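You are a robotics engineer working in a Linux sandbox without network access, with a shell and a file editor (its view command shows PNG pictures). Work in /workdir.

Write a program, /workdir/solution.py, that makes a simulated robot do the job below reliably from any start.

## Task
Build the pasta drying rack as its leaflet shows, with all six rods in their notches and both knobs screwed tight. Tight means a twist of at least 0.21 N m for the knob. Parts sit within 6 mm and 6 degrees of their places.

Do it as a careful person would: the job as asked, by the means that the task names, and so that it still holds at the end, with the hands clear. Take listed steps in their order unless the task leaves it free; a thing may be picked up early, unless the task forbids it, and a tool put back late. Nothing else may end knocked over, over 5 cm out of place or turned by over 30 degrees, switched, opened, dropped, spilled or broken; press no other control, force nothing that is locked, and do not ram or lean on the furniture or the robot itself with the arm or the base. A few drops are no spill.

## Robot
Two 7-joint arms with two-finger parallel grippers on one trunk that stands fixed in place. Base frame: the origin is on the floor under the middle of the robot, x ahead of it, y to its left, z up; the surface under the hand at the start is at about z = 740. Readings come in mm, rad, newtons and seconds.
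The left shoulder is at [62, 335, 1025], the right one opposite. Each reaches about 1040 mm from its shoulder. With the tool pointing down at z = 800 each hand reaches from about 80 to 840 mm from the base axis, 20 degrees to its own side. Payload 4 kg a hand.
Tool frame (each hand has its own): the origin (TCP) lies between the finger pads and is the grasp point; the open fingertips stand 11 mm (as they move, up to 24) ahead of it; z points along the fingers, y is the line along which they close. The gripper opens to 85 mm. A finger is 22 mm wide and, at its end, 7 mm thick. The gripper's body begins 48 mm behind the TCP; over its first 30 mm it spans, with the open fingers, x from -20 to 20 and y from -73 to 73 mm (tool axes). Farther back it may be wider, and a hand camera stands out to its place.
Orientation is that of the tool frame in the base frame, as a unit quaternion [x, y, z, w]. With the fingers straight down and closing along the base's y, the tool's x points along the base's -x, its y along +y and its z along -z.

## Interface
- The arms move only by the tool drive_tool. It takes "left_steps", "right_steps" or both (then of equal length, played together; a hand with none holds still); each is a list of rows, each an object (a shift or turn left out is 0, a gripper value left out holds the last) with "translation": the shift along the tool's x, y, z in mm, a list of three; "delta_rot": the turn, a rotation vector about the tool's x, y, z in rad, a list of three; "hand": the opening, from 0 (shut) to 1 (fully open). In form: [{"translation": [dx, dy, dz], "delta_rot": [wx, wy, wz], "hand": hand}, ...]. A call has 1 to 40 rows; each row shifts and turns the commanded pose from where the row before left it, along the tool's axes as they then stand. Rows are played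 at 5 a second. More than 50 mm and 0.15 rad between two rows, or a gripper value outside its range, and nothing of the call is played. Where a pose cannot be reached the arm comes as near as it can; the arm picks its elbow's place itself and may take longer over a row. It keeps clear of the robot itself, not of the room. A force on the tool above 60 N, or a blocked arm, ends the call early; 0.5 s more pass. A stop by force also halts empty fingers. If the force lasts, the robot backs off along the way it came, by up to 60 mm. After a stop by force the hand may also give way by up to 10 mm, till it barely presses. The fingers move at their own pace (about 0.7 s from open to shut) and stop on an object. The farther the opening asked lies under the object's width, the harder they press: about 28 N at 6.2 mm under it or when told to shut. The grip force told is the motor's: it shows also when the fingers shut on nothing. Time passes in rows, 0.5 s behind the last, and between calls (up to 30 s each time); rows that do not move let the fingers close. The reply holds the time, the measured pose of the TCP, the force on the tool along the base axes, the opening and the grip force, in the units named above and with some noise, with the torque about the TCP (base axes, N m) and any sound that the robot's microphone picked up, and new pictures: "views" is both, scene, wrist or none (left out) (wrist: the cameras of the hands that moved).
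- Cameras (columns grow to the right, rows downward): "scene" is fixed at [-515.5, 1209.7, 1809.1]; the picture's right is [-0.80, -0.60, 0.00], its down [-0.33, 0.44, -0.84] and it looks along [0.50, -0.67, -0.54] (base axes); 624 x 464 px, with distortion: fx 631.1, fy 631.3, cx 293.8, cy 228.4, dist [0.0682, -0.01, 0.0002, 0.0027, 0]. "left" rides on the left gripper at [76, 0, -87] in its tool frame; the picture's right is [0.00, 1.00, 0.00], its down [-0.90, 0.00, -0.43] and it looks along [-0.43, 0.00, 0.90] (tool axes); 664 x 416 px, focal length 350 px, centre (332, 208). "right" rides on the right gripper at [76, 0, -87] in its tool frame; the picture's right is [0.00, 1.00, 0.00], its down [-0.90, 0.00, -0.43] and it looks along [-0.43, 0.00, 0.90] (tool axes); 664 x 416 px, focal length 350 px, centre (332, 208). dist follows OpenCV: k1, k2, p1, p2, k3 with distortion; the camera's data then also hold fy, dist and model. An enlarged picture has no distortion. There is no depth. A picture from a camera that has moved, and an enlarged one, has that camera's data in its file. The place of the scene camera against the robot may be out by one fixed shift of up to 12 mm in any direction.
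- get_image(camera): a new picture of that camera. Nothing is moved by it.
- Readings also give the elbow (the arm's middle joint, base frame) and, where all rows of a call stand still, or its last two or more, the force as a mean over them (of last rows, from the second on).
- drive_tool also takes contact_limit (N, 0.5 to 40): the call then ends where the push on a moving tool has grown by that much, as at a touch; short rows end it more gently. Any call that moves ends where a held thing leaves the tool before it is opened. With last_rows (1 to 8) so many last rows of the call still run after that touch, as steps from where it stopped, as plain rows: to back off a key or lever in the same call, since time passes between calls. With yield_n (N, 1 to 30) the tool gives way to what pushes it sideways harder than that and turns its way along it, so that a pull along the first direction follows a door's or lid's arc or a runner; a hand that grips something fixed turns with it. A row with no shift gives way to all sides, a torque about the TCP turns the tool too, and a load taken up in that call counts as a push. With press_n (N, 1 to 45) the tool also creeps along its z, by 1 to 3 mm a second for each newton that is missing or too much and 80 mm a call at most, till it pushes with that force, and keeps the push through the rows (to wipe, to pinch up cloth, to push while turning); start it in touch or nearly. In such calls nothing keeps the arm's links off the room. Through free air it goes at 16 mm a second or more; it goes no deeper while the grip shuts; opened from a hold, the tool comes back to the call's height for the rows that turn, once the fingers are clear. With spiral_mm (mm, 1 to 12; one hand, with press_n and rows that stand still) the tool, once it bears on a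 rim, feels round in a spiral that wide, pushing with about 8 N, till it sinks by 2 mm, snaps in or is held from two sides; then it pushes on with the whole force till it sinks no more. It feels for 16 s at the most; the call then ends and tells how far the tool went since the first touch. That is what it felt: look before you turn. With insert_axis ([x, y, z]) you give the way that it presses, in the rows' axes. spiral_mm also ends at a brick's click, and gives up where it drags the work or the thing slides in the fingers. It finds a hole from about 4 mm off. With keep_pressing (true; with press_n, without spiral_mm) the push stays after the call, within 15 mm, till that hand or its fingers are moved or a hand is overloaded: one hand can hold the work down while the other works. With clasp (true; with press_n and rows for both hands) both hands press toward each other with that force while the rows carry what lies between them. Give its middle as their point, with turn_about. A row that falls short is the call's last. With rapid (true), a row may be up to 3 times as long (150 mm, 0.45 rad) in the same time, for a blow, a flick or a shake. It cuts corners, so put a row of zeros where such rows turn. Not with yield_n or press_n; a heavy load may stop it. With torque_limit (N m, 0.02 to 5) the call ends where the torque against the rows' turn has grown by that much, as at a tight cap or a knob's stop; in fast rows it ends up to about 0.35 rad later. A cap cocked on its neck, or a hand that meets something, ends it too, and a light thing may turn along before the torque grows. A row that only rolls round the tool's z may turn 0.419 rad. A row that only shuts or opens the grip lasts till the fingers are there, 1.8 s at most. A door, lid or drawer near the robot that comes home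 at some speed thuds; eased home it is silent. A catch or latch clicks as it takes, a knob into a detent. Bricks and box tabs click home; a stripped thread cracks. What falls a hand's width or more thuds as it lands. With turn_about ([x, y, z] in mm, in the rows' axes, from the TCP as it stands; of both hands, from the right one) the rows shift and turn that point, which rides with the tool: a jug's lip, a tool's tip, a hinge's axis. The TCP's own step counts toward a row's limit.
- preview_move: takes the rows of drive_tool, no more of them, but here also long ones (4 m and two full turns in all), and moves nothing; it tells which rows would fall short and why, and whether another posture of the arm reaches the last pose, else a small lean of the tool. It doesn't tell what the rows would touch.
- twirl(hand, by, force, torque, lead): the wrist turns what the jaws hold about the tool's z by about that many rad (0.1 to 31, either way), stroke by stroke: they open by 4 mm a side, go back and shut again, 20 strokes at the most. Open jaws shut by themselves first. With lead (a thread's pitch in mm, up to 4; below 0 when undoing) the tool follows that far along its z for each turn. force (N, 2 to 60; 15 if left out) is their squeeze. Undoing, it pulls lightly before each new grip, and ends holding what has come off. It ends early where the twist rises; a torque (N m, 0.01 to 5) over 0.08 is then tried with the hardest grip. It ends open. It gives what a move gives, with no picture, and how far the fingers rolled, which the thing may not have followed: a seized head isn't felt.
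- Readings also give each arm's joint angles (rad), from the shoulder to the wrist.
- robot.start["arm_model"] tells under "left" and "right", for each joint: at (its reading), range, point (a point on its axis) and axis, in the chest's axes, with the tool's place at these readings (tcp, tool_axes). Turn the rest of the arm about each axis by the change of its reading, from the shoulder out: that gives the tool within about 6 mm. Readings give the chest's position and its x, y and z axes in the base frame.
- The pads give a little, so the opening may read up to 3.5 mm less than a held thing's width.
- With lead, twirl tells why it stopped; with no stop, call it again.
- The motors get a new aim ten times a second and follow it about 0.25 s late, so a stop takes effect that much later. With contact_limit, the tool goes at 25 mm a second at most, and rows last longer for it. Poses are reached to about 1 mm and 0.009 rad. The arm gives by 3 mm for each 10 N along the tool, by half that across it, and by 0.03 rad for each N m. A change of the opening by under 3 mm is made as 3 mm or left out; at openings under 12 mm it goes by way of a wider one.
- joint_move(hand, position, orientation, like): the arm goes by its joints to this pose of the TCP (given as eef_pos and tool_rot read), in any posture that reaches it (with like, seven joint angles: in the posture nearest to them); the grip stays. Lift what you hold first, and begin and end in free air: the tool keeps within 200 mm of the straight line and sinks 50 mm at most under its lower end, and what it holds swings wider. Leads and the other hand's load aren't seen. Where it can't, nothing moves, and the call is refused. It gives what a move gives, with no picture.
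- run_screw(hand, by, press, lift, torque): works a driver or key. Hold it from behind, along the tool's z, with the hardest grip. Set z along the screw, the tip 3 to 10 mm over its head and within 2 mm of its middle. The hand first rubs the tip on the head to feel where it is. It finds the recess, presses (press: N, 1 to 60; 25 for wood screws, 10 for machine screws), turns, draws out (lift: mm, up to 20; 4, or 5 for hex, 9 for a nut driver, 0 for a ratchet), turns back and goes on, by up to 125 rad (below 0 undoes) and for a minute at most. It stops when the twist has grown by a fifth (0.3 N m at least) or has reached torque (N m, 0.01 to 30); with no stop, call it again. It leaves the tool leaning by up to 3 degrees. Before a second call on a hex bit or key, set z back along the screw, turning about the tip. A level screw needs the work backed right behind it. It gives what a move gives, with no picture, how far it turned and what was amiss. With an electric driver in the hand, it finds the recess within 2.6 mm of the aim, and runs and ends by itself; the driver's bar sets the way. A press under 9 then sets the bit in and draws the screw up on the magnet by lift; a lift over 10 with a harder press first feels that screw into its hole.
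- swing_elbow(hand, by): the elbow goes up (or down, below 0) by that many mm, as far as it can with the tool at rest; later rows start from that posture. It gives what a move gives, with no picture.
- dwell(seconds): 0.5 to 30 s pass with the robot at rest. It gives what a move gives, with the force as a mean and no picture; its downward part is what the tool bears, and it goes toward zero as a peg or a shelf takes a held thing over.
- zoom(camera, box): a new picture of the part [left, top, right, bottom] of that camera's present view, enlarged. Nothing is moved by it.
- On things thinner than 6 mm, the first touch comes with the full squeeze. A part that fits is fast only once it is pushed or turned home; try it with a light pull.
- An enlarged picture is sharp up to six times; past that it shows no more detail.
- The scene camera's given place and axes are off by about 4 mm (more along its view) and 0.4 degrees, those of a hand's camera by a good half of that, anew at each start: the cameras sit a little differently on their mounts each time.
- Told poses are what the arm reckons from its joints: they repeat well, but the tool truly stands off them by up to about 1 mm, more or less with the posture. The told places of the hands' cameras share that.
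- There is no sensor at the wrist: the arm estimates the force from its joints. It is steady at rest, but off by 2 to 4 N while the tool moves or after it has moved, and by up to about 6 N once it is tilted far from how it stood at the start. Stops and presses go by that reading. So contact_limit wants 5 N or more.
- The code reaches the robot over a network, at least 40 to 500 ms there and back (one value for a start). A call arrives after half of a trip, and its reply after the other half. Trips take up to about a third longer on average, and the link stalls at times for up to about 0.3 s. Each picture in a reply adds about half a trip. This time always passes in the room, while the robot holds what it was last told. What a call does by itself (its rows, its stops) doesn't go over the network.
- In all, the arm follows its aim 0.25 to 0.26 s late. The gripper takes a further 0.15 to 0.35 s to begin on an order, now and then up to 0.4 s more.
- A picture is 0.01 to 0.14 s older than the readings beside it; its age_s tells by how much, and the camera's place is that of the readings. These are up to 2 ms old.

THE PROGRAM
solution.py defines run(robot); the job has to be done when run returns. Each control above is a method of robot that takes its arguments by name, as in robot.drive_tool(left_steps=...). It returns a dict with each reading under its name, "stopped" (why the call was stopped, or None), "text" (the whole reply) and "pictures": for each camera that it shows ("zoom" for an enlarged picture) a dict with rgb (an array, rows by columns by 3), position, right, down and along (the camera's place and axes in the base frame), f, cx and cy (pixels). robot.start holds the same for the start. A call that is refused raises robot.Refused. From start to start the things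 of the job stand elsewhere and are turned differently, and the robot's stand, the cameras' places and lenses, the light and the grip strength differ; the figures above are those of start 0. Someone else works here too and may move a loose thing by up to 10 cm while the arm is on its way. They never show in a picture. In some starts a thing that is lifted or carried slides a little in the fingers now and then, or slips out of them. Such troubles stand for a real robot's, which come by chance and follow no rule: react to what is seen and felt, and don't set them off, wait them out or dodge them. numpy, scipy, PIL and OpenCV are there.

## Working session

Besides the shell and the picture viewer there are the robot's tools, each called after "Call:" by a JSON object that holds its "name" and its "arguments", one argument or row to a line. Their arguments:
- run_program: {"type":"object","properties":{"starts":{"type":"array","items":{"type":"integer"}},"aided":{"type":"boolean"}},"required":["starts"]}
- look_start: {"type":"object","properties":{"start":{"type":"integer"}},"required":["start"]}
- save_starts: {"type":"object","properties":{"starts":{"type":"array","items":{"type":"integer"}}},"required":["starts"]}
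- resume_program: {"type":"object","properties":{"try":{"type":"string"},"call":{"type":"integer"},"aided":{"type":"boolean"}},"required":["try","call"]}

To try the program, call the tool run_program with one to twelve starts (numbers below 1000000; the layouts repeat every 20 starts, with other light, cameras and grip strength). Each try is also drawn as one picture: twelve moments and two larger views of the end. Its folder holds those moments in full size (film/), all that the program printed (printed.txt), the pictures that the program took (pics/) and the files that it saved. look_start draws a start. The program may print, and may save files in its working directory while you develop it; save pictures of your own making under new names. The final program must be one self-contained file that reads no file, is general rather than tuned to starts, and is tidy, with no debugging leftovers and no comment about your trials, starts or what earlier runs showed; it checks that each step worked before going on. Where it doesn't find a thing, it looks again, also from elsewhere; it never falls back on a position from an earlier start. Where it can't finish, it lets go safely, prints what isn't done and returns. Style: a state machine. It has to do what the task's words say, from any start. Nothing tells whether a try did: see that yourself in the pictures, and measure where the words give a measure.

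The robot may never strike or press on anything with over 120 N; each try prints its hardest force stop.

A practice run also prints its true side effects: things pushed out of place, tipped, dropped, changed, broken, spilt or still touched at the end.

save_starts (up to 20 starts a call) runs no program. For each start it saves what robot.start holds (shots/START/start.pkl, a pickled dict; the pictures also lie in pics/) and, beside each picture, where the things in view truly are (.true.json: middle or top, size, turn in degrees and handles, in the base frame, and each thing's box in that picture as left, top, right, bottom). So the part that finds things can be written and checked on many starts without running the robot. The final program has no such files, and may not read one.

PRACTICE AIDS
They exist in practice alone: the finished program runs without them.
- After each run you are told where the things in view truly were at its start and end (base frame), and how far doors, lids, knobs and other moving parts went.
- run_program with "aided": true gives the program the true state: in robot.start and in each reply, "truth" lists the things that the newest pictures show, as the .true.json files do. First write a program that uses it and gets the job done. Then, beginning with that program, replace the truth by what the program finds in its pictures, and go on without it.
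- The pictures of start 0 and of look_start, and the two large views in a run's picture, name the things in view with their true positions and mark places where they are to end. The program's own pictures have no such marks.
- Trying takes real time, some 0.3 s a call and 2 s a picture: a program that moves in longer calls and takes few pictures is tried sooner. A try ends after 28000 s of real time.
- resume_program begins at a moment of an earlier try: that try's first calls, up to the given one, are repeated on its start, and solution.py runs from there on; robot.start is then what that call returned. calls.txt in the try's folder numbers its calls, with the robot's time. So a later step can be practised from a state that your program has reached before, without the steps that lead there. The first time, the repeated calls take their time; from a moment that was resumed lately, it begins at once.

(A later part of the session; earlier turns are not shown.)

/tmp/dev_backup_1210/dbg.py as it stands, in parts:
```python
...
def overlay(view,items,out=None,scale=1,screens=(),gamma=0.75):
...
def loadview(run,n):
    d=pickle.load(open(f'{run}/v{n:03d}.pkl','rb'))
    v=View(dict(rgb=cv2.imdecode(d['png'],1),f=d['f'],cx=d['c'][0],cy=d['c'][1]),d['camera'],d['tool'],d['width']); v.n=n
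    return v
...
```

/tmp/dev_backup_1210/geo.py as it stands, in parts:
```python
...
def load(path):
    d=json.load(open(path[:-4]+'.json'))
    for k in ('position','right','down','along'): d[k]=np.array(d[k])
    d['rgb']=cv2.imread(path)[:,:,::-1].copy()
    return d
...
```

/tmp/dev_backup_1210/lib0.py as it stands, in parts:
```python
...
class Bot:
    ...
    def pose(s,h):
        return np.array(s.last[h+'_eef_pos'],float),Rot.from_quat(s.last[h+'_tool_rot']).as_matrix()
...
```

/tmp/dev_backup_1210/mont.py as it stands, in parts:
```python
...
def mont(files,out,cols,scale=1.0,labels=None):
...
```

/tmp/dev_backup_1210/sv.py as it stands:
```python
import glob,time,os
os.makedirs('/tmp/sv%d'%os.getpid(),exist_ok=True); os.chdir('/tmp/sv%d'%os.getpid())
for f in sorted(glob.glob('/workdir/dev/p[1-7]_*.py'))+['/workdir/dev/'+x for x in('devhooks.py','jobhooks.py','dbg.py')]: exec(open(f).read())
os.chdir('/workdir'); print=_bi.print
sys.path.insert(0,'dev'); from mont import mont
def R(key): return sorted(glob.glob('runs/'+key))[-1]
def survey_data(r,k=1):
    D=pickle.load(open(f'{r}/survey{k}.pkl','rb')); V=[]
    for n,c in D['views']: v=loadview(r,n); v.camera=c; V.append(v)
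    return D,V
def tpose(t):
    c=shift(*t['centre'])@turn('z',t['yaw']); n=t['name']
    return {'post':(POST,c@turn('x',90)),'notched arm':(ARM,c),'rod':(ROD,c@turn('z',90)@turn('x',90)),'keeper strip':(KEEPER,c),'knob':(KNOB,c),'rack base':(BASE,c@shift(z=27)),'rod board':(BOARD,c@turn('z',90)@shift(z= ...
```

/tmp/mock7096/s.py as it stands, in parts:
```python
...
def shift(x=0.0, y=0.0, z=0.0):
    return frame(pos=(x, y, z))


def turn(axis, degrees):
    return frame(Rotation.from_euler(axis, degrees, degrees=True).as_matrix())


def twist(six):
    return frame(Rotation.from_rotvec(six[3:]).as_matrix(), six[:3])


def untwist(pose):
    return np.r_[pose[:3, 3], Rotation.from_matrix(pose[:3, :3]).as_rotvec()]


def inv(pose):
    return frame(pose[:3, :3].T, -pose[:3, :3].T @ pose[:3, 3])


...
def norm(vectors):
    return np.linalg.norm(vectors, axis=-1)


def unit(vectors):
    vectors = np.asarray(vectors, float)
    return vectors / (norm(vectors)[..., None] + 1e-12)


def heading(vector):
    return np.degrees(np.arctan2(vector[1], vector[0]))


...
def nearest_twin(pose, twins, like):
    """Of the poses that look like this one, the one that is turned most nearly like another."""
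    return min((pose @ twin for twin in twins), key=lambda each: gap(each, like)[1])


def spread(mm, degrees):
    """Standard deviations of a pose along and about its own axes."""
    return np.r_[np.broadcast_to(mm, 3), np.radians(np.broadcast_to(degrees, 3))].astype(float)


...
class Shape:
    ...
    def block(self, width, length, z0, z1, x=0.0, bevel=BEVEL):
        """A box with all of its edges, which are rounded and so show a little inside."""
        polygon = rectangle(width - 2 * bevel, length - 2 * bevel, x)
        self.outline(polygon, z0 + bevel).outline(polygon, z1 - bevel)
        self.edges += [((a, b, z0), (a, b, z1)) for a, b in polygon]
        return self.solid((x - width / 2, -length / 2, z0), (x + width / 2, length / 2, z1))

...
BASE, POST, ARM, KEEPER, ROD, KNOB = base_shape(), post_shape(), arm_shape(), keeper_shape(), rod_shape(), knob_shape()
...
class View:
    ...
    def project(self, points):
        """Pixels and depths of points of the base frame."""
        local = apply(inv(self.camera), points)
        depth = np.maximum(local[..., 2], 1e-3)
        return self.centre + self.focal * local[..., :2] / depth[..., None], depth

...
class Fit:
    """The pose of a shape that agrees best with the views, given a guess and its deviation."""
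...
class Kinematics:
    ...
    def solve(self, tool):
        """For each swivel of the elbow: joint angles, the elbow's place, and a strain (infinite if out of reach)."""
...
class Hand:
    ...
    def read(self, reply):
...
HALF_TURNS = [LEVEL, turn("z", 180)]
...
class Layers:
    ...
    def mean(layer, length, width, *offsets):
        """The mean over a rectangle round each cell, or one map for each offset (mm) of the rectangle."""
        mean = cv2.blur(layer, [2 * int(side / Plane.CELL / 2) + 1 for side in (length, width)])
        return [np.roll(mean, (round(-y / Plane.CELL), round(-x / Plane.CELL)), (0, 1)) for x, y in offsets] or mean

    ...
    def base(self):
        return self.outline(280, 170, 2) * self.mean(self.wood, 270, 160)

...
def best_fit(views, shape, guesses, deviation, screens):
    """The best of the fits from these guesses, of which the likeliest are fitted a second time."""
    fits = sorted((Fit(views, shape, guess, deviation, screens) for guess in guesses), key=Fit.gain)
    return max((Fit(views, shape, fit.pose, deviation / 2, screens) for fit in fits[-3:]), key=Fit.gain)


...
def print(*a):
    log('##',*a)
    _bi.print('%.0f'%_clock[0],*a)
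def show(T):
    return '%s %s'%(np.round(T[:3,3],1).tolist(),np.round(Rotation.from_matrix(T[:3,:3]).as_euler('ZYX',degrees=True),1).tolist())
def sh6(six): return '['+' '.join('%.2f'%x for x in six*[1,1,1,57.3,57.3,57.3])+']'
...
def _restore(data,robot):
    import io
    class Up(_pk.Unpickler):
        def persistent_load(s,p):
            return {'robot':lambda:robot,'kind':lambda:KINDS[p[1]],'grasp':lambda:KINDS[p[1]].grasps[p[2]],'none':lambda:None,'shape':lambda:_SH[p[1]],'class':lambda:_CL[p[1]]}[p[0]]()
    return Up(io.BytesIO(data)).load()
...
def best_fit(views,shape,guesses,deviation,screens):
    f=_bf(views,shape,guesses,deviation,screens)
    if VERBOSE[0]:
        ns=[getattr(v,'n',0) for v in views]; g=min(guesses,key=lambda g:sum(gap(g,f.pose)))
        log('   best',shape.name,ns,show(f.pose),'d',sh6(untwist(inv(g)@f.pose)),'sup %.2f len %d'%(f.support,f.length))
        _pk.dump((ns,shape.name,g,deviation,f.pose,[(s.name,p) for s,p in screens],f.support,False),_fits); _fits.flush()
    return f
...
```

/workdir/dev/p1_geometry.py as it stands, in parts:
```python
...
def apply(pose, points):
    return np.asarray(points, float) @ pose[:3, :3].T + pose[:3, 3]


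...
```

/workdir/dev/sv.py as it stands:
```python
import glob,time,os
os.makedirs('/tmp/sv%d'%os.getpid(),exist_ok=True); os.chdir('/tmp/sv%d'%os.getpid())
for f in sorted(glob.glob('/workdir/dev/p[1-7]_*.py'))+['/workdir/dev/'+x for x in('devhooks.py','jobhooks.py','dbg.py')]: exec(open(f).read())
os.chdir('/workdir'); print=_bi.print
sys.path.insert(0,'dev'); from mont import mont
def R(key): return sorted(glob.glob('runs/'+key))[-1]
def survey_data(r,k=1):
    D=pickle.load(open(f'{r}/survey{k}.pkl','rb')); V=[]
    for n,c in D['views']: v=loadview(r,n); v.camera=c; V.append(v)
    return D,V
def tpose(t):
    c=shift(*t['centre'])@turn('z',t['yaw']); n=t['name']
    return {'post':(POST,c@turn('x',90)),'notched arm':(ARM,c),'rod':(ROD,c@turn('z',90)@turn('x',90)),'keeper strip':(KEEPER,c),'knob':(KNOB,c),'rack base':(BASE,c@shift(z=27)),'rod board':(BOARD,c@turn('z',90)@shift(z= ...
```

```bash
cd /workdir; export OMP_NUM_THREADS=1; cat > dev/t22.py <<'E'
exec(open('dev/sv.py').read())
VERBOSE[0]=False
import re
def side(r,n): return pickle.load(open(f'{r}/v{n:03d}.pkl','rb'))['side']
for key in sys.argv[1:]:
    r=R(key); D=pickle.load(open(f'{r}/survey1.pkl','rb')); W=_restore(D['state'],None)
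    t=[t for t in D['truth'] if t['name']=='rack base'][0]; T=nearest_twin(tpose(t)[1],HALF_TURNS,W.base)
    print(key,'truth',show(T),'model',show(W.base))
    last=max(n for n,c in D['views']); ims=[]
    for h in W.hands:
        for n in range(1,last+9):
            if side(r,n)!=h.side: continue
            v=loadview(r,n); v.camera=v.tool@h.mount
            f=best_fit([v],BASE,[W.base],spread(4,1.0),[])
            if f.length>500:
                d=f.pose[:3,3]-T[:3,3]; los=T[:3,3]-v.camera[:3,3]
                print('  ',h.side,n,'range %.0f'%norm(los),'err',d.round(1),'along %.1f'%(d@unit(los)),'rot',sh6(untwist(inv(T)@f.pose))[-18:],'sup %.2f len %d'%(f.support,f.length))
                if n>last and h.side=='left': ims.append(overlay(v,[(BASE,f.pose)]))
    mont(ims,'dev/m1.png',2,1,list(range(len(ims))))
E
python3 dev/t22.py '021*58' '021*61' '021*66'
```

```text
021*58 truth [478.0, 165.0, 794.0] [0.0, 0.0, 0.0] model [478.68, 165.18, 791.6] [-0.06, 0.06, -0.05]
   left 3 range 431 err [ 0.  -0.2  0.5] along -0.5 rot 4 0.08 -0.38 0.16] sup 0.89 len 1358
   left 4 range 411 err [ 0.4 -0.2  0.5] along -0.5 rot 4 -0.00 0.44 0.18] sup 0.79 len 1455
   left 5 range 454 err [ 1.  -0.6 -2.5] along 2.6 rot  -0.13 -0.17 0.13] sup 0.93 len 1572
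   left 6 range 571 err [ 0.5  0.  -1. ] along 0.8 rot -2.33 -0.09 -0.28] sup 0.67 len 1138
   left 7 range 506 err [ 2.3 -2.7 -6.1] along 6.5 rot  -0.23 -0.05 0.14] sup 0.86 len 790
   left 8 range 283 err [-0.1 -0.  -1.1] along 1.1 rot 14 0.07 0.28 0.10] sup 0.88 len 1169
   left 9 range 223 err [-0.4  0.  -1.6] along 1.5 rot 59 0.16 0.03 0.17] sup 0.86 len 1213
   left 10 range 283 err [-0.5  0.  -1.3] along 1.4 rot 2 0.01 -0.13 0.13] sup 0.89 len 1166
   left 11 range 223 err [-0.3  0.3 -1.4] along 1.4 rot 9 -0.09 0.10 0.04] sup 0.89 len 1177
   right 2 range 514 err [ 1.8  1.9 -3.7] along 4.3 rot  0.14 -0.12 -0.19] sup 0.70 len 1597
   right 12 range 287 err [ 0.4 -0.2 -1.5] along 1.5 rot 4 0.05 0.26 -0.03] sup 0.80 len 1383
   right 13 range 268 err [ 0.7  0.9 -3.8] along 3.6 rot  0.02 -0.12 -0.02] sup 0.81 len 1605
   right 14 range 285 err [ 0.8  0.1 -1.8] along 1.5 rot  0.01 -0.22 -0.04] sup 0.86 len 1286
   right 15 range 224 err [ 0.7 -0.1 -2.2] along 2.3 rot  -0.12 0.19 -0.22] sup 0.86 len 1288
021*61 truth [417.0, 122.0, 794.0] [92.0, 0.0, 0.0] model [418.26, 122.1, 794.72] [92.17, 0.04, -0.04]
   left 3 range 450 err [-0.   0.1  2.6] along -2.3 rot 3 1.79 -0.14 0.34] sup 0.94 len 1027
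   left 4 range 403 err [-0.2  0.1  1.9] along -1.9 rot 2 -0.14 0.10 0.37] sup 0.95 len 1293
   left 5 range 464 err [ 1.  -0.9  1. ] along -0.4 rot 04 0.02 0.32 0.31] sup 0.90 len 1407
   left 6 range 596 err [ 1.3 -2.5  4.6] along -1.2 rot 7 -0.12 2.09 0.49] sup 0.76 len 997
   left 8 range 288 err [0.4 0.5 1.7] along -1.5 rot 9 -0.05 0.05 0.35] sup 0.94 len 1304
   left 9 range 227 err [0.4 0.9 1.5] along -1.7 rot 51 0.05 0.04 0.40] sup 0.96 len 1025
   left 10 range 291 err [1.1 0.4 1.2] along -1.6 rot 22 0.26 0.02 0.39] sup 0.93 len 1465
   left 11 range 229 err [0.3 0.  1.7] along -1.6 rot  -0.06 -0.08 0.51] sup 0.94 len 1080
   right 1 range 585 err [1.5 1.  1.7] along -0.7 rot -0.37 -1.54 -0.10] sup 0.77 len 1096
   right 2 range 483 err [ 1.2  1.4 -1.3] along 1.9 rot 0 0.02 -0.17 0.27] sup 0.87 len 1477
   right 12 range 288 err [1.2 0.1 0.8] along -0.0 rot 79 0.00 0.09 0.22] sup 0.86 len 1576
   right 13 range 226 err [1.2 0.3 0.5] along -0.3 rot 47 0.21 0.11 0.10] sup 0.92 len 915
   right 14 range 287 err [1.4 0.1 0.8] along -1.2 rot 5 -0.28 0.01 0.22] sup 0.85 len 1303
   right 15 range 226 err [1.2 0.2 0.7] along -0.4 rot 1 -0.00 0.16 0.12] sup 0.91 len 1028
021*66 truth [456.0, 164.0, 794.0] [29.0, 0.0, 0.0] model [456.68, 163.02, 794.89] [29.31, -0.01, 0.03]
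   left 3 range 438 err [-0.7  2.7  3.5] along -2.8 rot  0.15 -0.73 -0.35] sup 0.81 len 1506
   left 4 range 410 err [-0.3  1.6  2.1] along -1.9 rot 6 0.40 0.07 -0.20] sup 0.76 len 1470
   left 5 range 451 err [-3.3 -0.8 -0.1] along -0.1 rot 2 0.23 0.13 -0.18] sup 0.90 len 1671
   left 6 range 570 err [-5.3 -0.7  2.9] along -2.2 rot  -0.12 -0.32 0.12] sup 0.71 len 1138
   left 7 range 508 err [-5.3  0.8  1.5] along -1.4 rot  0.42 -0.03 -0.31] sup 0.78 len 850
   left 8 range 286 err [-0.6  0.2 -0.2] along 0.1 rot -0.01 -0.47 -0.38] sup 0.78 len 1474
   left 9 range 227 err [-0.9  0.4  0.4] along -0.5 rot 3 0.22 0.15 -0.50] sup 0.77 len 1304
   left 10 range 286 err [-0.7  1.5  1.4] along -1.2 rot  0.21 -0.08 -0.23] sup 0.84 len 1430
   left 11 range 226 err [0.1 0.3 2.7] along -2.5 rot  0.14 -0.03 -0.25] sup 0.87 len 1298
   right 1 range 613 err [ -3.6   9.3 -10.3] along 14.0 rot 7 5.31 -0.51 0.02] sup 0.74 len 864
   right 2 range 513 err [ 0.6  1.2 -3.4] along 3.4 rot 36 0.41 0.15 0.27] sup 0.82 len 1375
   right 12 range 290 err [ 0.9 -1.  -0. ] along 0.5 rot  -0.19 -0.23 0.30] sup 0.84 len 1445
   right 13 range 271 err [ 0.5 -0.9  1.3] along -1.2 rot 9 -0.09 0.13 0.31] sup 0.88 len 1464
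   right 14 range 288 err [ 0.8 -1.   1.1] along -1.3 rot  -0.05 -0.02 0.34] sup 0.90 len 1508
   right 15 range 228 err [ 0.6 -0.9  0.9] along -0.9 rot 1 -0.02 0.11 0.37] sup 0.92 len 1243
```

```bash
cd /workdir; export OMP_NUM_THREADS=1; cat > dev/t23.py <<'E'
exec(open('dev/sv.py').read())
VERBOSE[0]=False
def side(r,n): return pickle.load(open(f'{r}/v{n:03d}.pkl','rb'))['side']
def bundle(views,mount,pose,first_mount,first_pose,prior,floor=spread(0.3,0.1),fs=1.0):
    f0=[v.focal for v in views]
    for v in views: v.focal*=fs
    for stage in range(4):
        normal=np.diag(prior); right=-prior*np.r_[untwist(inv(first_mount)@mount),untwist(inv(first_pose)@pose)]
        chi=0; sups=[]
        for view in views:
            view.camera=view.tool@mount
            fit=Fit([view],BASE,pose,spread(3.0,1.0) if stage<2 else spread(1.0,0.4))
            if fit.support<0.5: continue
            to_own=inv(pose)@view.camera
            rot,lever=to_own[:3,:3],np.cross(np.eye(3),to_own[:3,3])
            J=np.c_[-np.block([[rot,lever@rot],[np.zeros((3,3)),rot]]),np.eye(6)]
            w=np.linalg.inv(np.linalg.inv(fit.information+1e-6*np.eye(6))+np.diag(floor**2))
            e=untwist(inv(pose)@fit.pose); chi+=e@w@e; sups.append(fit.support)
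            normal+=J.T@w@J; right+=J.T@w@e
        step=np.linalg.solve(normal,right); mount,pose=mount@twist(step[:6]),pose@twist(step[6:])
    for v,f in zip(views,f0): v.focal=f
    return mount,pose,chi,np.mean(sups),np.sqrt(np.diag(np.linalg.inv(normal)))
if __name__=='__main__':
  for key in sys.argv[1:]:
    r=R(key); D=pickle.load(open(f'{r}/survey1.pkl','rb')); W=_restore(D['state'],None)
    t=[t for t in D['truth'] if t['name']=='rack base'][0]; T=nearest_twin(tpose(t)[1],HALF_TURNS,W.base)
    last=max(n for n,c in D['views'])
    for h in W.hands:
        V=[loadview(r,n) for n in range(1,last+9) if side(r,n)==h.side]
        m0=inv(V[0].tool)@V[0].camera
        for v in V: v.camera=v.tool@h.mount
        V=[v for v in V if Fit([v],BASE,W.base,spread(3,1.)).length>700]
        print(key,h.side,len(V),'old',sh6(untwist(inv(m0)@h.mount)))
        for fs in (0.99,0.995,1,1.005,1.01):
            P=shift(*W.base[:2,3],794)@turn('z',heading(W.base[:3,0]))
            m,p,chi,sup,sd=bundle(V,h.mount,P,m0,P,np.r_[spread((2.5,2.5,5),0.3),spread((5,5,1),(.15,.15,3))]**-2.,fs=fs)
            print('    fs',fs,sh6(untwist(inv(m0)@m)),sh6(untwist(inv(T)@p)),'chi %.0f sup %.3f'%(chi,sup))
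        print('    sd',sh6(sd[:6]))
E
python3 dev/t23.py '021*58' '021*66' '021*61'
```

```text
021*58 left 9 old [2.28 1.98 0.23 0.11 -0.04 -0.06]
    fs 0.99 [2.12 1.50 1.94 0.00 -0.05 0.01] [-0.01 0.02 -0.06 0.06 0.07 0.06] chi 71 sup 0.837
    fs 0.995 [1.86 1.40 0.50 -0.01 -0.00 0.01] [-0.05 -0.00 -0.14 0.05 0.07 0.07] chi 46 sup 0.841
    fs 1 [1.55 1.42 -0.90 -0.02 0.05 0.01] [-0.06 -0.03 -0.31 0.04 0.08 0.05] chi 37 sup 0.848
    fs 1.005 [1.25 1.54 -2.17 0.00 0.11 0.02] [-0.12 -0.02 -0.51 0.03 0.08 0.06] chi 37 sup 0.853
    fs 1.01 [0.99 1.50 -3.68 -0.01 0.15 0.00] [-0.08 -0.06 -0.58 0.03 0.09 0.05] chi 50 sup 0.852
    sd [0.29 0.34 0.53 0.05 0.04 0.04]
021*58 right 5 old [-1.19 -4.05 -0.74 -0.10 -0.12 -0.08]
    fs 0.99 [-1.72 -4.01 2.12 -0.05 0.04 -0.25] [0.94 0.47 -2.56 -0.05 0.03 0.13] chi 47 sup 0.804
    fs 0.995 [-1.53 -4.04 0.72 -0.08 -0.01 -0.20] [0.83 0.43 -2.49 -0.08 0.04 0.08] chi 42 sup 0.805
    fs 1 [-1.10 -4.04 -0.68 -0.08 -0.09 -0.20] [0.85 0.44 -2.50 -0.11 0.07 0.06] chi 46 sup 0.804
    fs 1.005 [-0.91 -4.14 -2.09 -0.11 -0.14 -0.17] [0.75 0.37 -2.47 -0.09 0.06 0.03] chi 42 sup 0.816
    fs 1.01 [-0.61 -4.00 -3.39 -0.10 -0.20 -0.17] [0.71 0.36 -2.52 -0.12 0.08 0.02] chi 48 sup 0.809
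    sd [0.34 0.43 0.56 0.07 0.05 0.07]
021*66 left 9 old [0.68 2.70 0.18 -0.10 0.09 0.39]
    fs 0.99 [1.35 3.57 4.02 0.10 0.02 -0.25] [-0.26 0.80 0.86 0.23 -0.17 0.34] chi 176 sup 0.798
    fs 0.995 [1.16 3.60 2.54 0.10 0.06 -0.26] [-0.26 0.79 0.75 0.25 -0.16 0.37] chi 151 sup 0.801
    fs 1 [0.91 3.49 1.01 0.08 0.11 -0.27] [-0.31 0.78 0.71 0.25 -0.16 0.37] chi 132 sup 0.807
    fs 1.005 [0.64 3.42 -0.30 0.06 0.16 -0.26] [-0.34 0.80 0.58 0.26 -0.13 0.37] chi 121 sup 0.796
    fs 1.01 [0.44 3.38 -1.86 0.05 0.20 -0.27] [-0.36 0.81 0.51 0.26 -0.13 0.38] chi 135 sup 0.798
    sd [0.30 0.36 0.53 0.06 0.04 0.04]
021*66 right 6 old [1.16 -0.03 -1.66 0.13 0.19 0.09]
    fs 0.99 [0.31 -0.48 1.90 0.14 0.42 0.09] [0.59 -0.82 0.08 -0.13 -0.01 0.34] chi 56 sup 0.833
    fs 0.995 [0.60 -0.48 0.70 0.14 0.34 0.11] [0.50 -0.83 -0.01 -0.14 0.01 0.32] chi 50 sup 0.825
    fs 1 [0.87 -0.49 -0.72 0.12 0.28 0.12] [0.37 -0.88 0.02 -0.15 0.00 0.30] chi 47 sup 0.829
    fs 1.005 [1.17 -0.55 -2.10 0.10 0.22 0.13] [0.26 -0.90 0.03 -0.16 0.01 0.27] chi 45 sup 0.819
    fs 1.01 [1.38 -0.48 -3.48 0.10 0.16 0.13] [0.15 -0.91 0.04 -0.18 0.01 0.27] chi 45 sup 0.819
    sd [0.33 0.44 0.60 0.07 0.05 0.05]
021*61 left 8 old [-0.10 1.75 3.46 -0.18 -0.32 -0.00]
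    fs 0.99 [0.97 3.03 7.90 0.11 -0.55 0.13] [0.33 -0.54 0.49 0.02 -0.04 0.24] chi 74 sup 0.907
    fs 0.995 [0.76 2.85 6.47 0.08 -0.51 0.13] [0.30 -0.50 0.38 0.03 -0.04 0.24] chi 50 sup 0.905
    fs 1 [0.44 2.48 5.04 0.02 -0.45 0.12] [0.27 -0.49 0.27 0.04 -0.03 0.25] chi 42 sup 0.903
    fs 1.005 [0.19 2.23 3.62 -0.02 -0.40 0.12] [0.26 -0.47 0.17 0.05 -0.02 0.25] chi 36 sup 0.899
    fs 1.01 [-0.08 1.98 2.19 -0.06 -0.35 0.12] [0.22 -0.45 0.08 0.05 -0.03 0.26] chi 40 sup 0.896
    sd [0.30 0.35 0.43 0.06 0.04 0.05]
021*61 right 6 old [0.72 0.00 0.70 -0.24 0.01 0.25]
    fs 0.99 [0.48 0.19 3.67 -0.21 0.08 0.24] [0.23 -1.33 0.41 -0.04 0.07 0.20] chi 16 sup 0.849
    fs 0.995 [0.77 -0.01 2.28 -0.24 0.02 0.25] [0.20 -1.32 0.40 -0.02 0.05 0.19] chi 15 sup 0.855
    fs 1 [1.09 -0.03 0.97 -0.24 -0.05 0.25] [0.18 -1.30 0.32 -0.01 0.05 0.20] chi 16 sup 0.841
    fs 1.005 [1.38 -0.11 -0.40 -0.25 -0.10 0.25] [0.17 -1.28 0.29 -0.00 0.04 0.20] chi 22 sup 0.836
    fs 1.01 [1.62 -0.21 -1.81 -0.27 -0.15 0.25] [0.19 -1.28 0.30 0.03 0.05 0.20] chi 30 sup 0.838
    sd [0.31 0.40 0.51 0.07 0.04 0.06]
```

```bash
cd /workdir; export OMP_NUM_THREADS=1; cat > dev/t24.py <<'E'
src=open('dev/t23.py').read().split("if __name__")[0]; exec(src)
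key,hs=sys.argv[1:3]
r=R(key); D=pickle.load(open(f'{r}/survey1.pkl','rb')); W=_restore(D['state'],None)
t=[t for t in D['truth'] if t['name']=='rack base'][0]; T=nearest_twin(tpose(t)[1],HALF_TURNS,W.base)
last=max(n for n,c in D['views']); h=[h for h in W.hands if h.side==hs][0]
V=[loadview(r,n) for n in range(1,last+9) if side(r,n)==h.side]
m0=inv(V[0].tool)@V[0].camera
for v in V: v.camera=v.tool@h.mount
V=[v for v in V if Fit([v],BASE,W.base,spread(3,1.)).length>700]
P=shift(*W.base[:2,3],794)@turn('z',heading(W.base[:3,0]))
m,p,chi,sup,sd=bundle(V,h.mount,P,m0,P,np.r_[spread((2.5,2.5,5),0.3),spread((5,5,1),(.15,.15,3))]**-2.)
ims=[]
for v in V:
    v.camera=v.tool@m; f=Fit([v],BASE,p,spread(2.,.7)); print(v.n,sh6(untwist(inv(p)@f.pose)),'%.2f'%f.support, 'sd',sh6(np.sqrt(np.diag(np.linalg.inv(f.information)))))
    if v.n>last:
        im=overlay(v,[(BASE,p)],scale=2); px=v.project(apply(p,BASE.corners))[0]*2; lo=np.clip(px.min(0)-20,0,None).astype(int); hi=(px.max(0)+20).astype(int)
        ims.append(cv2.resize(im[lo[1]:hi[1],lo[0]:hi[0]],(900,640)))
mont(ims,'dev/m1.png',2,1,list(range(len(ims))))
E
python3 dev/t24.py '021*58' right; python3 dev/t24.py '021*66' left; grep -n "BASE" -A8 dev/p1_geometry.py | sed -n 1,40p
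```

```text
2 [0.62 1.37 -1.46 0.18 0.12 0.10] 0.70 sd [0.21 0.29 0.49 0.17 0.26 0.17]
12 [-0.29 -0.35 0.79 0.12 0.19 0.03] 0.82 sd [0.10 0.14 0.23 0.16 0.10 0.05]
13 [-0.25 0.59 -1.39 0.06 -0.19 0.04] 0.83 sd [0.11 0.11 0.19 0.13 0.10 0.06]
14 [0.08 -0.50 0.57 0.09 -0.29 0.02] 0.83 sd [0.15 0.15 0.24 0.17 0.14 0.05]
15 [0.05 -0.41 0.23 -0.00 0.08 -0.17] 0.87 sd [0.16 0.14 0.16 0.14 0.12 0.05]
3 [0.01 0.15 1.36 -0.13 -0.60 -0.04] 0.81 sd [0.19 0.20 0.48 0.25 0.23 0.08]
4 [0.90 1.09 0.68 0.13 0.03 0.08] 0.75 sd [0.25 0.19 0.40 0.24 0.26 0.07]
5 [-0.40 -0.38 -1.51 -0.03 0.06 0.11] 0.91 sd [0.22 0.17 0.41 0.19 0.23 0.10]
6 [-0.01 -0.44 1.10 -0.09 -0.25 0.32] 0.70 sd [0.17 0.69 0.98 0.81 0.23 0.18]
7 [-0.66 0.14 1.11 0.12 0.16 -0.07] 0.76 sd [0.39 1.56 2.65 0.35 0.35 0.18]
8 [0.08 -0.34 -1.68 -0.35 -0.06 -0.11] 0.78 sd [0.17 0.14 0.25 0.17 0.16 0.05]
9 [-0.41 -0.13 -1.08 -0.06 0.52 -0.21] 0.77 sd [0.19 0.14 0.18 0.15 0.14 0.06]
10 [0.11 0.85 -0.00 -0.02 -0.17 0.00] 0.85 sd [0.17 0.16 0.24 0.18 0.15 0.06]
11 [0.56 -0.70 1.16 0.02 -0.17 0.00] 0.88 sd [0.19 0.16 0.18 0.16 0.14 0.06]
240:BASE, POST, ARM, KEEPER, ROD, KNOB = base_shape(), post_shape(), arm_shape(), keeper_shape(), rod_shape(), knob_shape()
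241-BOARD, RIM, CRADLES, LEAFLET = board_shape(), fence_shape(False), fence_shape(True), leaflet_shape()
242-
243-
244-def hidden(shape, pose, eye, points, margin=0.45):
245-    """Which of the points does this shape hide from the eye?"""
246-    back = inv(pose)
247-    origin, ends = apply(back, eye), apply(back, points)
248-    ray = ends - origin
```

View /workdir/dev/m1.png

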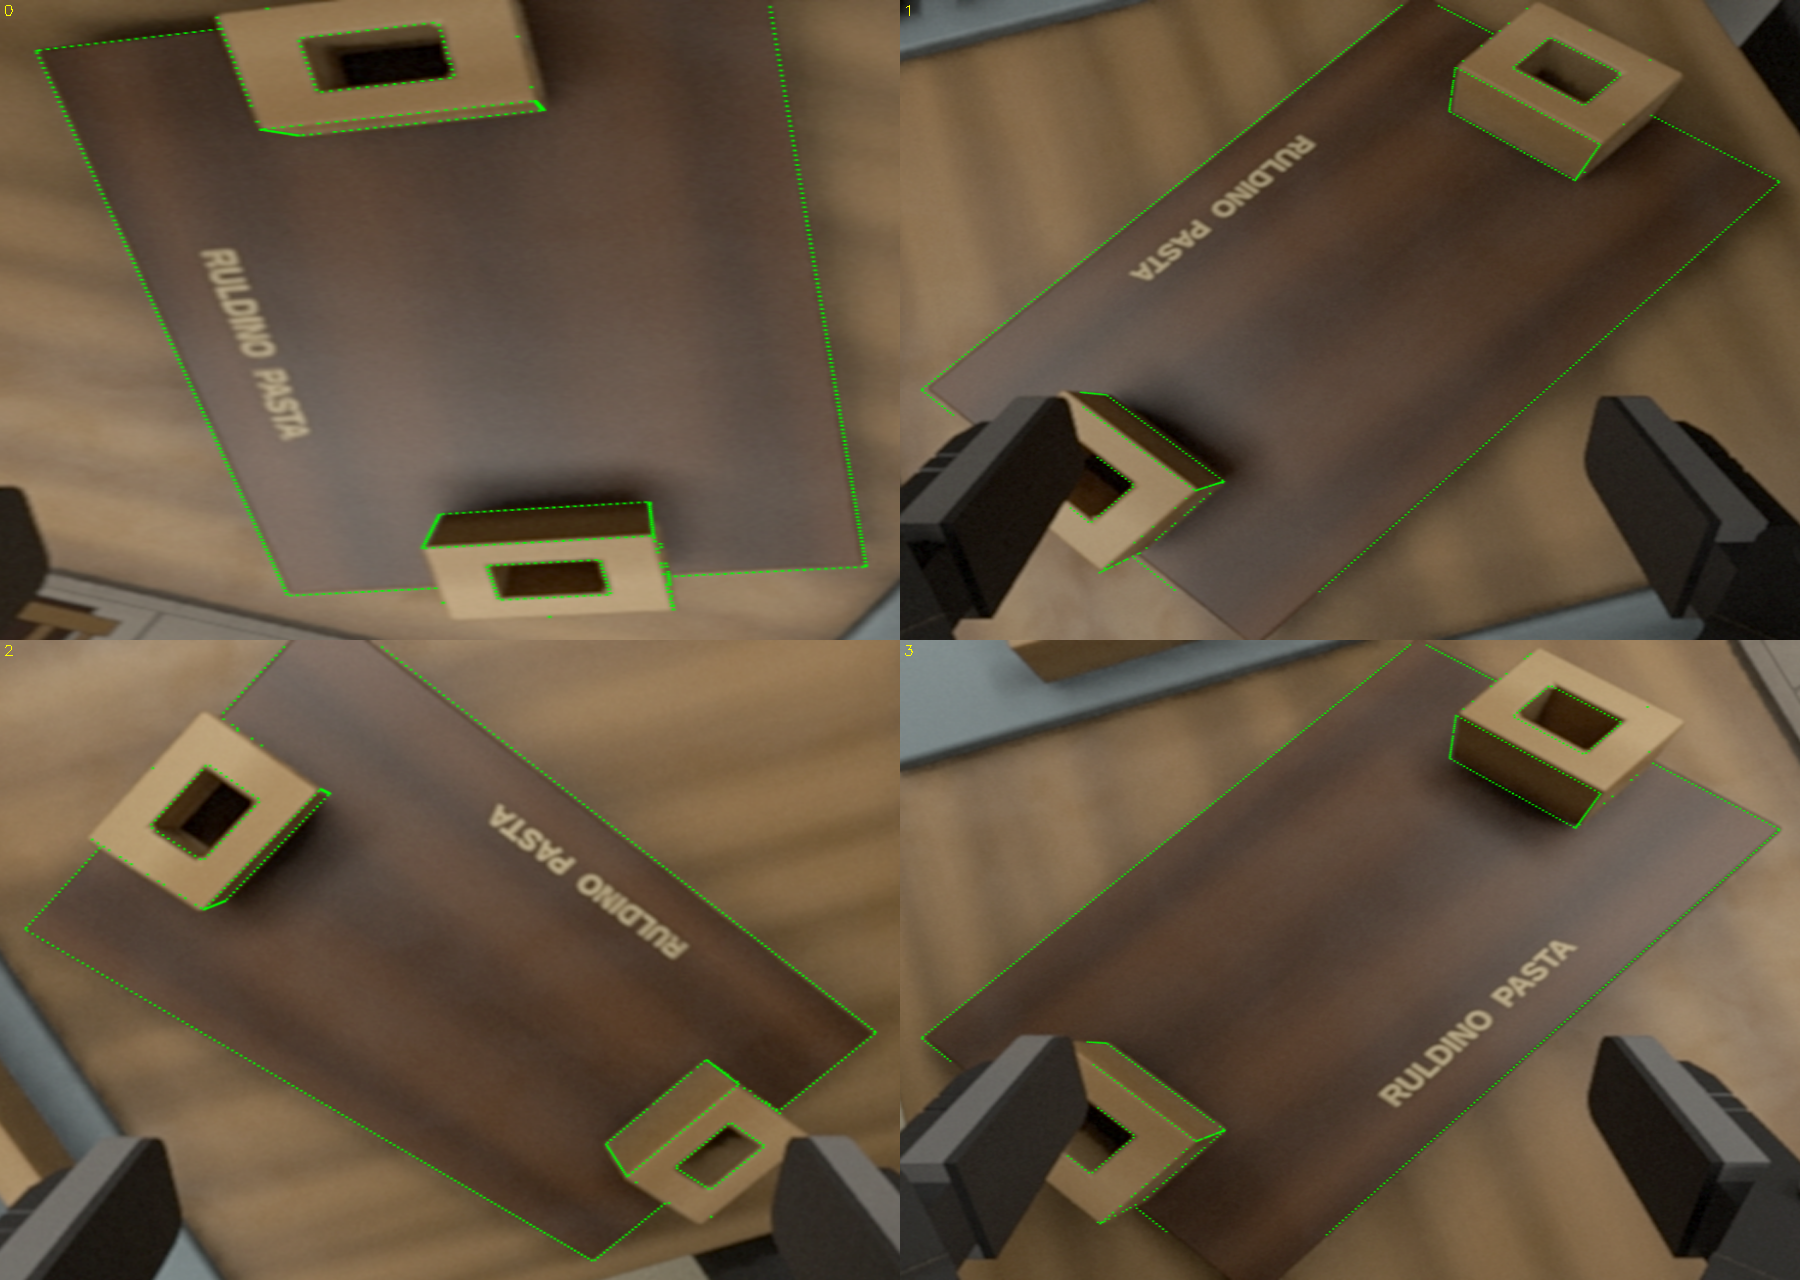

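```bash
cd /workdir; sed -n 1,294p dev/p1_geometry.py
```

```text
import contextlib
import copy
import enum
import functools
import itertools
from collections import Counter
from dataclasses import dataclass, replace

import cv2
import numpy as np
from scipy.ndimage import gaussian_filter1d
from scipy.spatial.transform import Rotation

# ----------------------------------------------------------------------------
# Poses: 4 x 4 matrices, millimetres
# ----------------------------------------------------------------------------

X, Y, UP = np.eye(3)
LEVEL = np.eye(4)


def frame(rot=np.eye(3), pos=(0, 0, 0)):
    pose = np.eye(4)
    pose[:3, :3], pose[:3, 3] = rot, pos
    return pose


def shift(x=0.0, y=0.0, z=0.0):
    return frame(pos=(x, y, z))


def turn(axis, degrees):
    return frame(Rotation.from_euler(axis, degrees, degrees=True).as_matrix())


def twist(six):
    return frame(Rotation.from_rotvec(six[3:]).as_matrix(), six[:3])


def untwist(pose):
    return np.r_[pose[:3, 3], Rotation.from_matrix(pose[:3, :3]).as_rotvec()]


def inv(pose):
    return frame(pose[:3, :3].T, -pose[:3, :3].T @ pose[:3, 3])


def apply(pose, points):
    return np.asarray(points, float) @ pose[:3, :3].T + pose[:3, 3]


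def norm(vectors):
    return np.linalg.norm(vectors, axis=-1)


def unit(vectors):
    vectors = np.asarray(vectors, float)
    return vectors / (norm(vectors)[..., None] + 1e-12)


def heading(vector):
    return np.degrees(np.arctan2(vector[1], vector[0]))


def angle(a, b):
    return np.degrees(np.arccos(np.clip(unit(a) @ unit(b), -1, 1)))


def gap(a, b):
    """Distance (mm) and angle (degrees) between two poses."""
    six = untwist(inv(a) @ b)
    return norm(six[:3]), np.degrees(norm(six[3:]))


def within(offset, limits):
    return all(each < limit for each, limit in zip(offset, limits))


def nearest_twin(pose, twins, like):
    """Of the poses that look like this one, the one that is turned most nearly like another."""
    return min((pose @ twin for twin in twins), key=lambda each: gap(each, like)[1])


def spread(mm, degrees):
    """Standard deviations of a pose along and about its own axes."""
    return np.r_[np.broadcast_to(mm, 3), np.radians(np.broadcast_to(degrees, 3))].astype(float)


# ----------------------------------------------------------------------------
# Shapes of the parts
# ----------------------------------------------------------------------------

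BEVEL = 0.2


class Shape:
    """Solids (which hide and collide) and edges (which show in pictures) of a rigid thing."""

    def __init__(self, name):
        self.name = name
        self.boxes, self.drums, self.edges, self.walls = [], [], [], []

    def corners(self):
        return np.array(self.edges, float)[:, 0]

    def extent(self):
        return np.abs(self.corners).max(0)

    def axis(self):
        """The direction of its longest side."""
        return np.eye(3)[np.argmax(self.extent)]

    def outline(self, polygon, z):
        corners = [(x, y, z) for x, y in polygon]
        self.edges += zip(corners, corners[1:] + corners[:1])
        return self

    def solid(self, lo, hi):
        self.boxes.append((lo, hi))
        return self

    def block(self, width, length, z0, z1, x=0.0, bevel=BEVEL):
        """A box with all of its edges, which are rounded and so show a little inside."""
        polygon = rectangle(width - 2 * bevel, length - 2 * bevel, x)
        self.outline(polygon, z0 + bevel).outline(polygon, z1 - bevel)
        self.edges += [((a, b, z0), (a, b, z1)) for a, b in polygon]
        return self.solid((x - width / 2, -length / 2, z0), (x + width / 2, length / 2, z1))

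    def drum(self, polygon, z0, z1):
        """A round body about z; its flank shows only where it turns away from the camera."""
        self.walls.append((np.array(polygon), z0, z1))
        self.drums.append((norm(polygon).min(), z0, z1))
        return self.outline(polygon, z0).outline(polygon, z1)


def rectangle(width, length, x=0.0):
    return [(x + a * width / 2, b * length / 2) for a, b in ((-1, -1), (1, -1), (1, 1), (-1, 1))]


def circle(radius, count=24, lobes=0.0):
    turns = np.arange(count) * 2 * np.pi / count
    radii = radius - lobes * (1 - np.cos(8 * turns)) / 2
    return list(zip(radii * np.cos(turns), radii * np.sin(turns)))


SOCKET_X = 115.0
NOTCH_Y = (-96.0, -62.0, -28.0, 28.0, 62.0, 96.0)


def base_shape():
    """Origin in the middle of the sockets' top plane, x from socket to socket."""
    shape = Shape("base").block(280, 170, -54, -36, bevel=0.3)
    for x in (-SOCKET_X, SOCKET_X):
        shape.block(42, 60, -35.3, 0, x, 0.45).outline(rectangle(19.2, 29.2, x), -0.3)
    return shape


def post_shape():
    """Origin in the middle of the whole length, z toward the stud."""
    return Shape("post").block(18, 28, -112, 68).block(12, 20, 68, 97).drum(circle(2.8, 12), 97, 112)


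def arm_shape():
    """Origin in the middle, y along the arm, the notches on top and open toward +x."""
    shape = Shape("arm").solid((-13, -112, -11), (13, 112, -1)).solid((-13, -112, -1), (-5, 112, 11))
    x, y, z = 13 - BEVEL, 112 - BEVEL, 11 - BEVEL
    comb, start = [(-x, y), (-x, -y), (x, -y)], -112
    for mid in NOTCH_Y:
        a, b = mid - 6.8, mid + 6.8
        comb += [(x, a), (-4.8, a), (-4.8, b), (x, b)]
        shape.edges += [((x, a, z), (x, a, -1)), ((x, a, -1), (x, b, -1)), ((x, b, -1), (x, b, z))]
        shape.solid((-5, start, -1), (13, a, 11))
        start = b
    shape.solid((-5, start, -1), (13, 112, 11)).outline(comb + [(x, y)], z).outline(rectangle(2 * x, 2 * y), -z)
    shape.edges += [((a, b, -z), (a, b, z)) for a, b in rectangle(2 * x, 2 * y)]
    return shape.outline(rectangle(13.2, 21.2), z).outline(rectangle(13.2, 21.2), -z)


def keeper_shape():
    shape = Shape("keeper").block(26, 224, -5, 5)
    return shape.outline(rectangle(13.2, 21.2), 5 - BEVEL).outline(rectangle(13.2, 21.2), BEVEL - 5)


def rod_shape():
    """Origin in the middle, z along the rod, whose ends are chamfered."""
    shape = Shape("rod").drum(circle(6), -116.5, 116.5)
    shape.drums.append((4.5, -118, 118))
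    return shape.outline(circle(4.5, 12), -118).outline(circle(4.5, 12), 118)


def knob_shape():
    """Origin in the middle, z toward the lobed head, x through a lobe."""
    shape = Shape("knob").drum(circle(16, 48, 1.5), -4, 8.5).drum(circle(13), -10, -4)
    shape.drums.append((13.2, 8.5, 10))
    return shape.outline(circle(14.8, 48, 1.4), 10).outline(circle(3.2, 12), 10).outline(circle(3.4, 12), -10)


def board_shape():
    """A board that the parts come on. Origin in the middle of its top, x toward its rim."""
    return Shape("board").block(330, 260, -10, 0, bevel=0.4).block(6, 260, 0, 16, 162, 0.4)


def fence_shape(cradles):
    """What stands up from a board: the rim and, on the one for the rods, two rails of cradles."""
    shape = Shape("fence").solid((159, -130, 0), (165, 130, 16))
    for y in (-78, 78) if cradles else ():
        shape.solid((-155, y - 6, 0), (152, y + 6, 8)).solid((-155, y - 6, 0), (58, y + 6, 15))
    return shape


def leaflet_shape():
    """Origin in the middle of the lower edge, z up along the leaning sheet, y to its back."""
    shape = Shape("leaflet").solid((-212, 0, 0), (212, 70, 305))
    corners = [(-210, 0, 0), (210, 0, 0), (210, 0, 303), (-210, 0, 303)]
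    shape.edges += zip(corners, corners[1:] + corners[:1])
    return shape


def finger_shape(width):
    """The fingers at this opening, in the tool's frame, a little larger than they are."""
    shape, half, tip = Shape("fingers"), width / 2, fingertip(width)
    for side in (-1, 1):
        for x, inner, outer, z0, z1 in ((12.5, half - 1.0, half + 9, tip - 40, tip + 1.5),
                                        (9, half, half + 15, tip - 40, tip - 4),
                                        (15, half - 1.0, half + 28, tip - 70, tip - 33),
                                        (21, 0, 75, -80, tip - 58)):
            y0, y1 = sorted((side * inner, side * outer))
            shape.solid((-x, y0, z0), (x, y1, z1))
    return shape


def fingertip(width):
    """How far the fingertips stand ahead of the TCP: they swing forward as they close."""
    return float(np.interp(width, (0, 20, 40, 60, 75, 85), (24.3, 23.8, 22.0, 18.6, 14.6, 11.0)))


BASE, POST, ARM, KEEPER, ROD, KNOB = base_shape(), post_shape(), arm_shape(), keeper_shape(), rod_shape(), knob_shape()
BOARD, RIM, CRADLES, LEAFLET = board_shape(), fence_shape(False), fence_shape(True), leaflet_shape()


def hidden(shape, pose, eye, points, margin=0.45):
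    """Which of the points does this shape hide from the eye?"""
    back = inv(pose)
    origin, ends = apply(back, eye), apply(back, points)
    ray = ends - origin
    ray[np.abs(ray) < 1e-9] = 1e-9
    result = np.zeros(len(points), bool)
    for lo, hi in shape.boxes:
        a, b = (np.add(lo, margin) - origin) / ray, (np.subtract(hi, margin) - origin) / ray
        enter, leave = np.minimum(a, b).max(1), np.maximum(a, b).min(1)
        result |= (enter < leave) & (enter < 1) & (leave > 0)
    for radius, z0, z1 in shape.drums:
        a, b = (z0 + margin - origin[2]) / ray[:, 2], (z1 - margin - origin[2]) / ray[:, 2]
        enter, leave = np.maximum(np.minimum(a, b), 0), np.minimum(np.maximum(a, b), 1)
        nearest = np.clip(-(ray[:, :2] @ origin[:2]) / norm(ray[:, :2]) ** 2, enter, leave)
        result |= (enter < leave) & (norm(origin[:2] + nearest[:, None] * ray[:, :2]) < radius - margin)
    return result


def edge_points(shape, eye, pitch):
    """Points on the edges and contours as seen from the eye (own frame), their directions and shares of edge."""
    edges = list(shape.edges)
    for polygon, z0, z1 in shape.walls:
        side = np.roll(polygon, -1, 0) - polygon
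        facing = ((eye[:2] - polygon) * np.c_[side[:, 1], -side[:, 0]]).sum(1) > 0
        edges += [((x, y, z0), (x, y, z1)) for x, y in polygon[facing != np.roll(facing, 1)]]
    starts, ends = np.array(edges, float).transpose(1, 0, 2)
    length = norm(ends - starts)
    count = np.ceil(length / pitch).astype(int)
    which = np.repeat(np.arange(len(count)), count)
    part = (np.arange(len(which)) - np.repeat(np.cumsum(count) - count, count) + 0.5) / count[which]
    along = (ends - starts)[which]
    return starts[which] + part[:, None] * along, unit(along), (length / count)[which]


class Clutter:
    """Things (shape, pose) as a set of boxes, for measuring gaps."""

    def __init__(self, things):
        boxes = [(pose, lo, hi) for shape, pose in things
                 for lo, hi in shape.boxes + [((-r, -r, z0), (r, r, z1)) for r, z0, z1 in shape.drums]]
        poses, lo, hi = (np.array(column, float) for column in zip(*boxes))
        self.rot, self.half = poses[:, :3, :3], (hi - lo)[:, None] / 2
        self.offset = poses[:, None, :3, 3] @ self.rot + (lo + hi)[:, None] / 2

    def gaps(self, balls):
        """The gap between each ball (x, y, z, radius) and the nearest box."""
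        beyond = np.abs(balls.reshape(-1, 4)[:, :3] @ self.rot - self.offset) - self.half
        outside = np.maximum(beyond, 0)
        distance = np.sqrt(np.einsum("ijk,ijk->ij", outside, outside).min(0))
        return distance.reshape(balls.shape[:-1]) - balls[..., 3]
```

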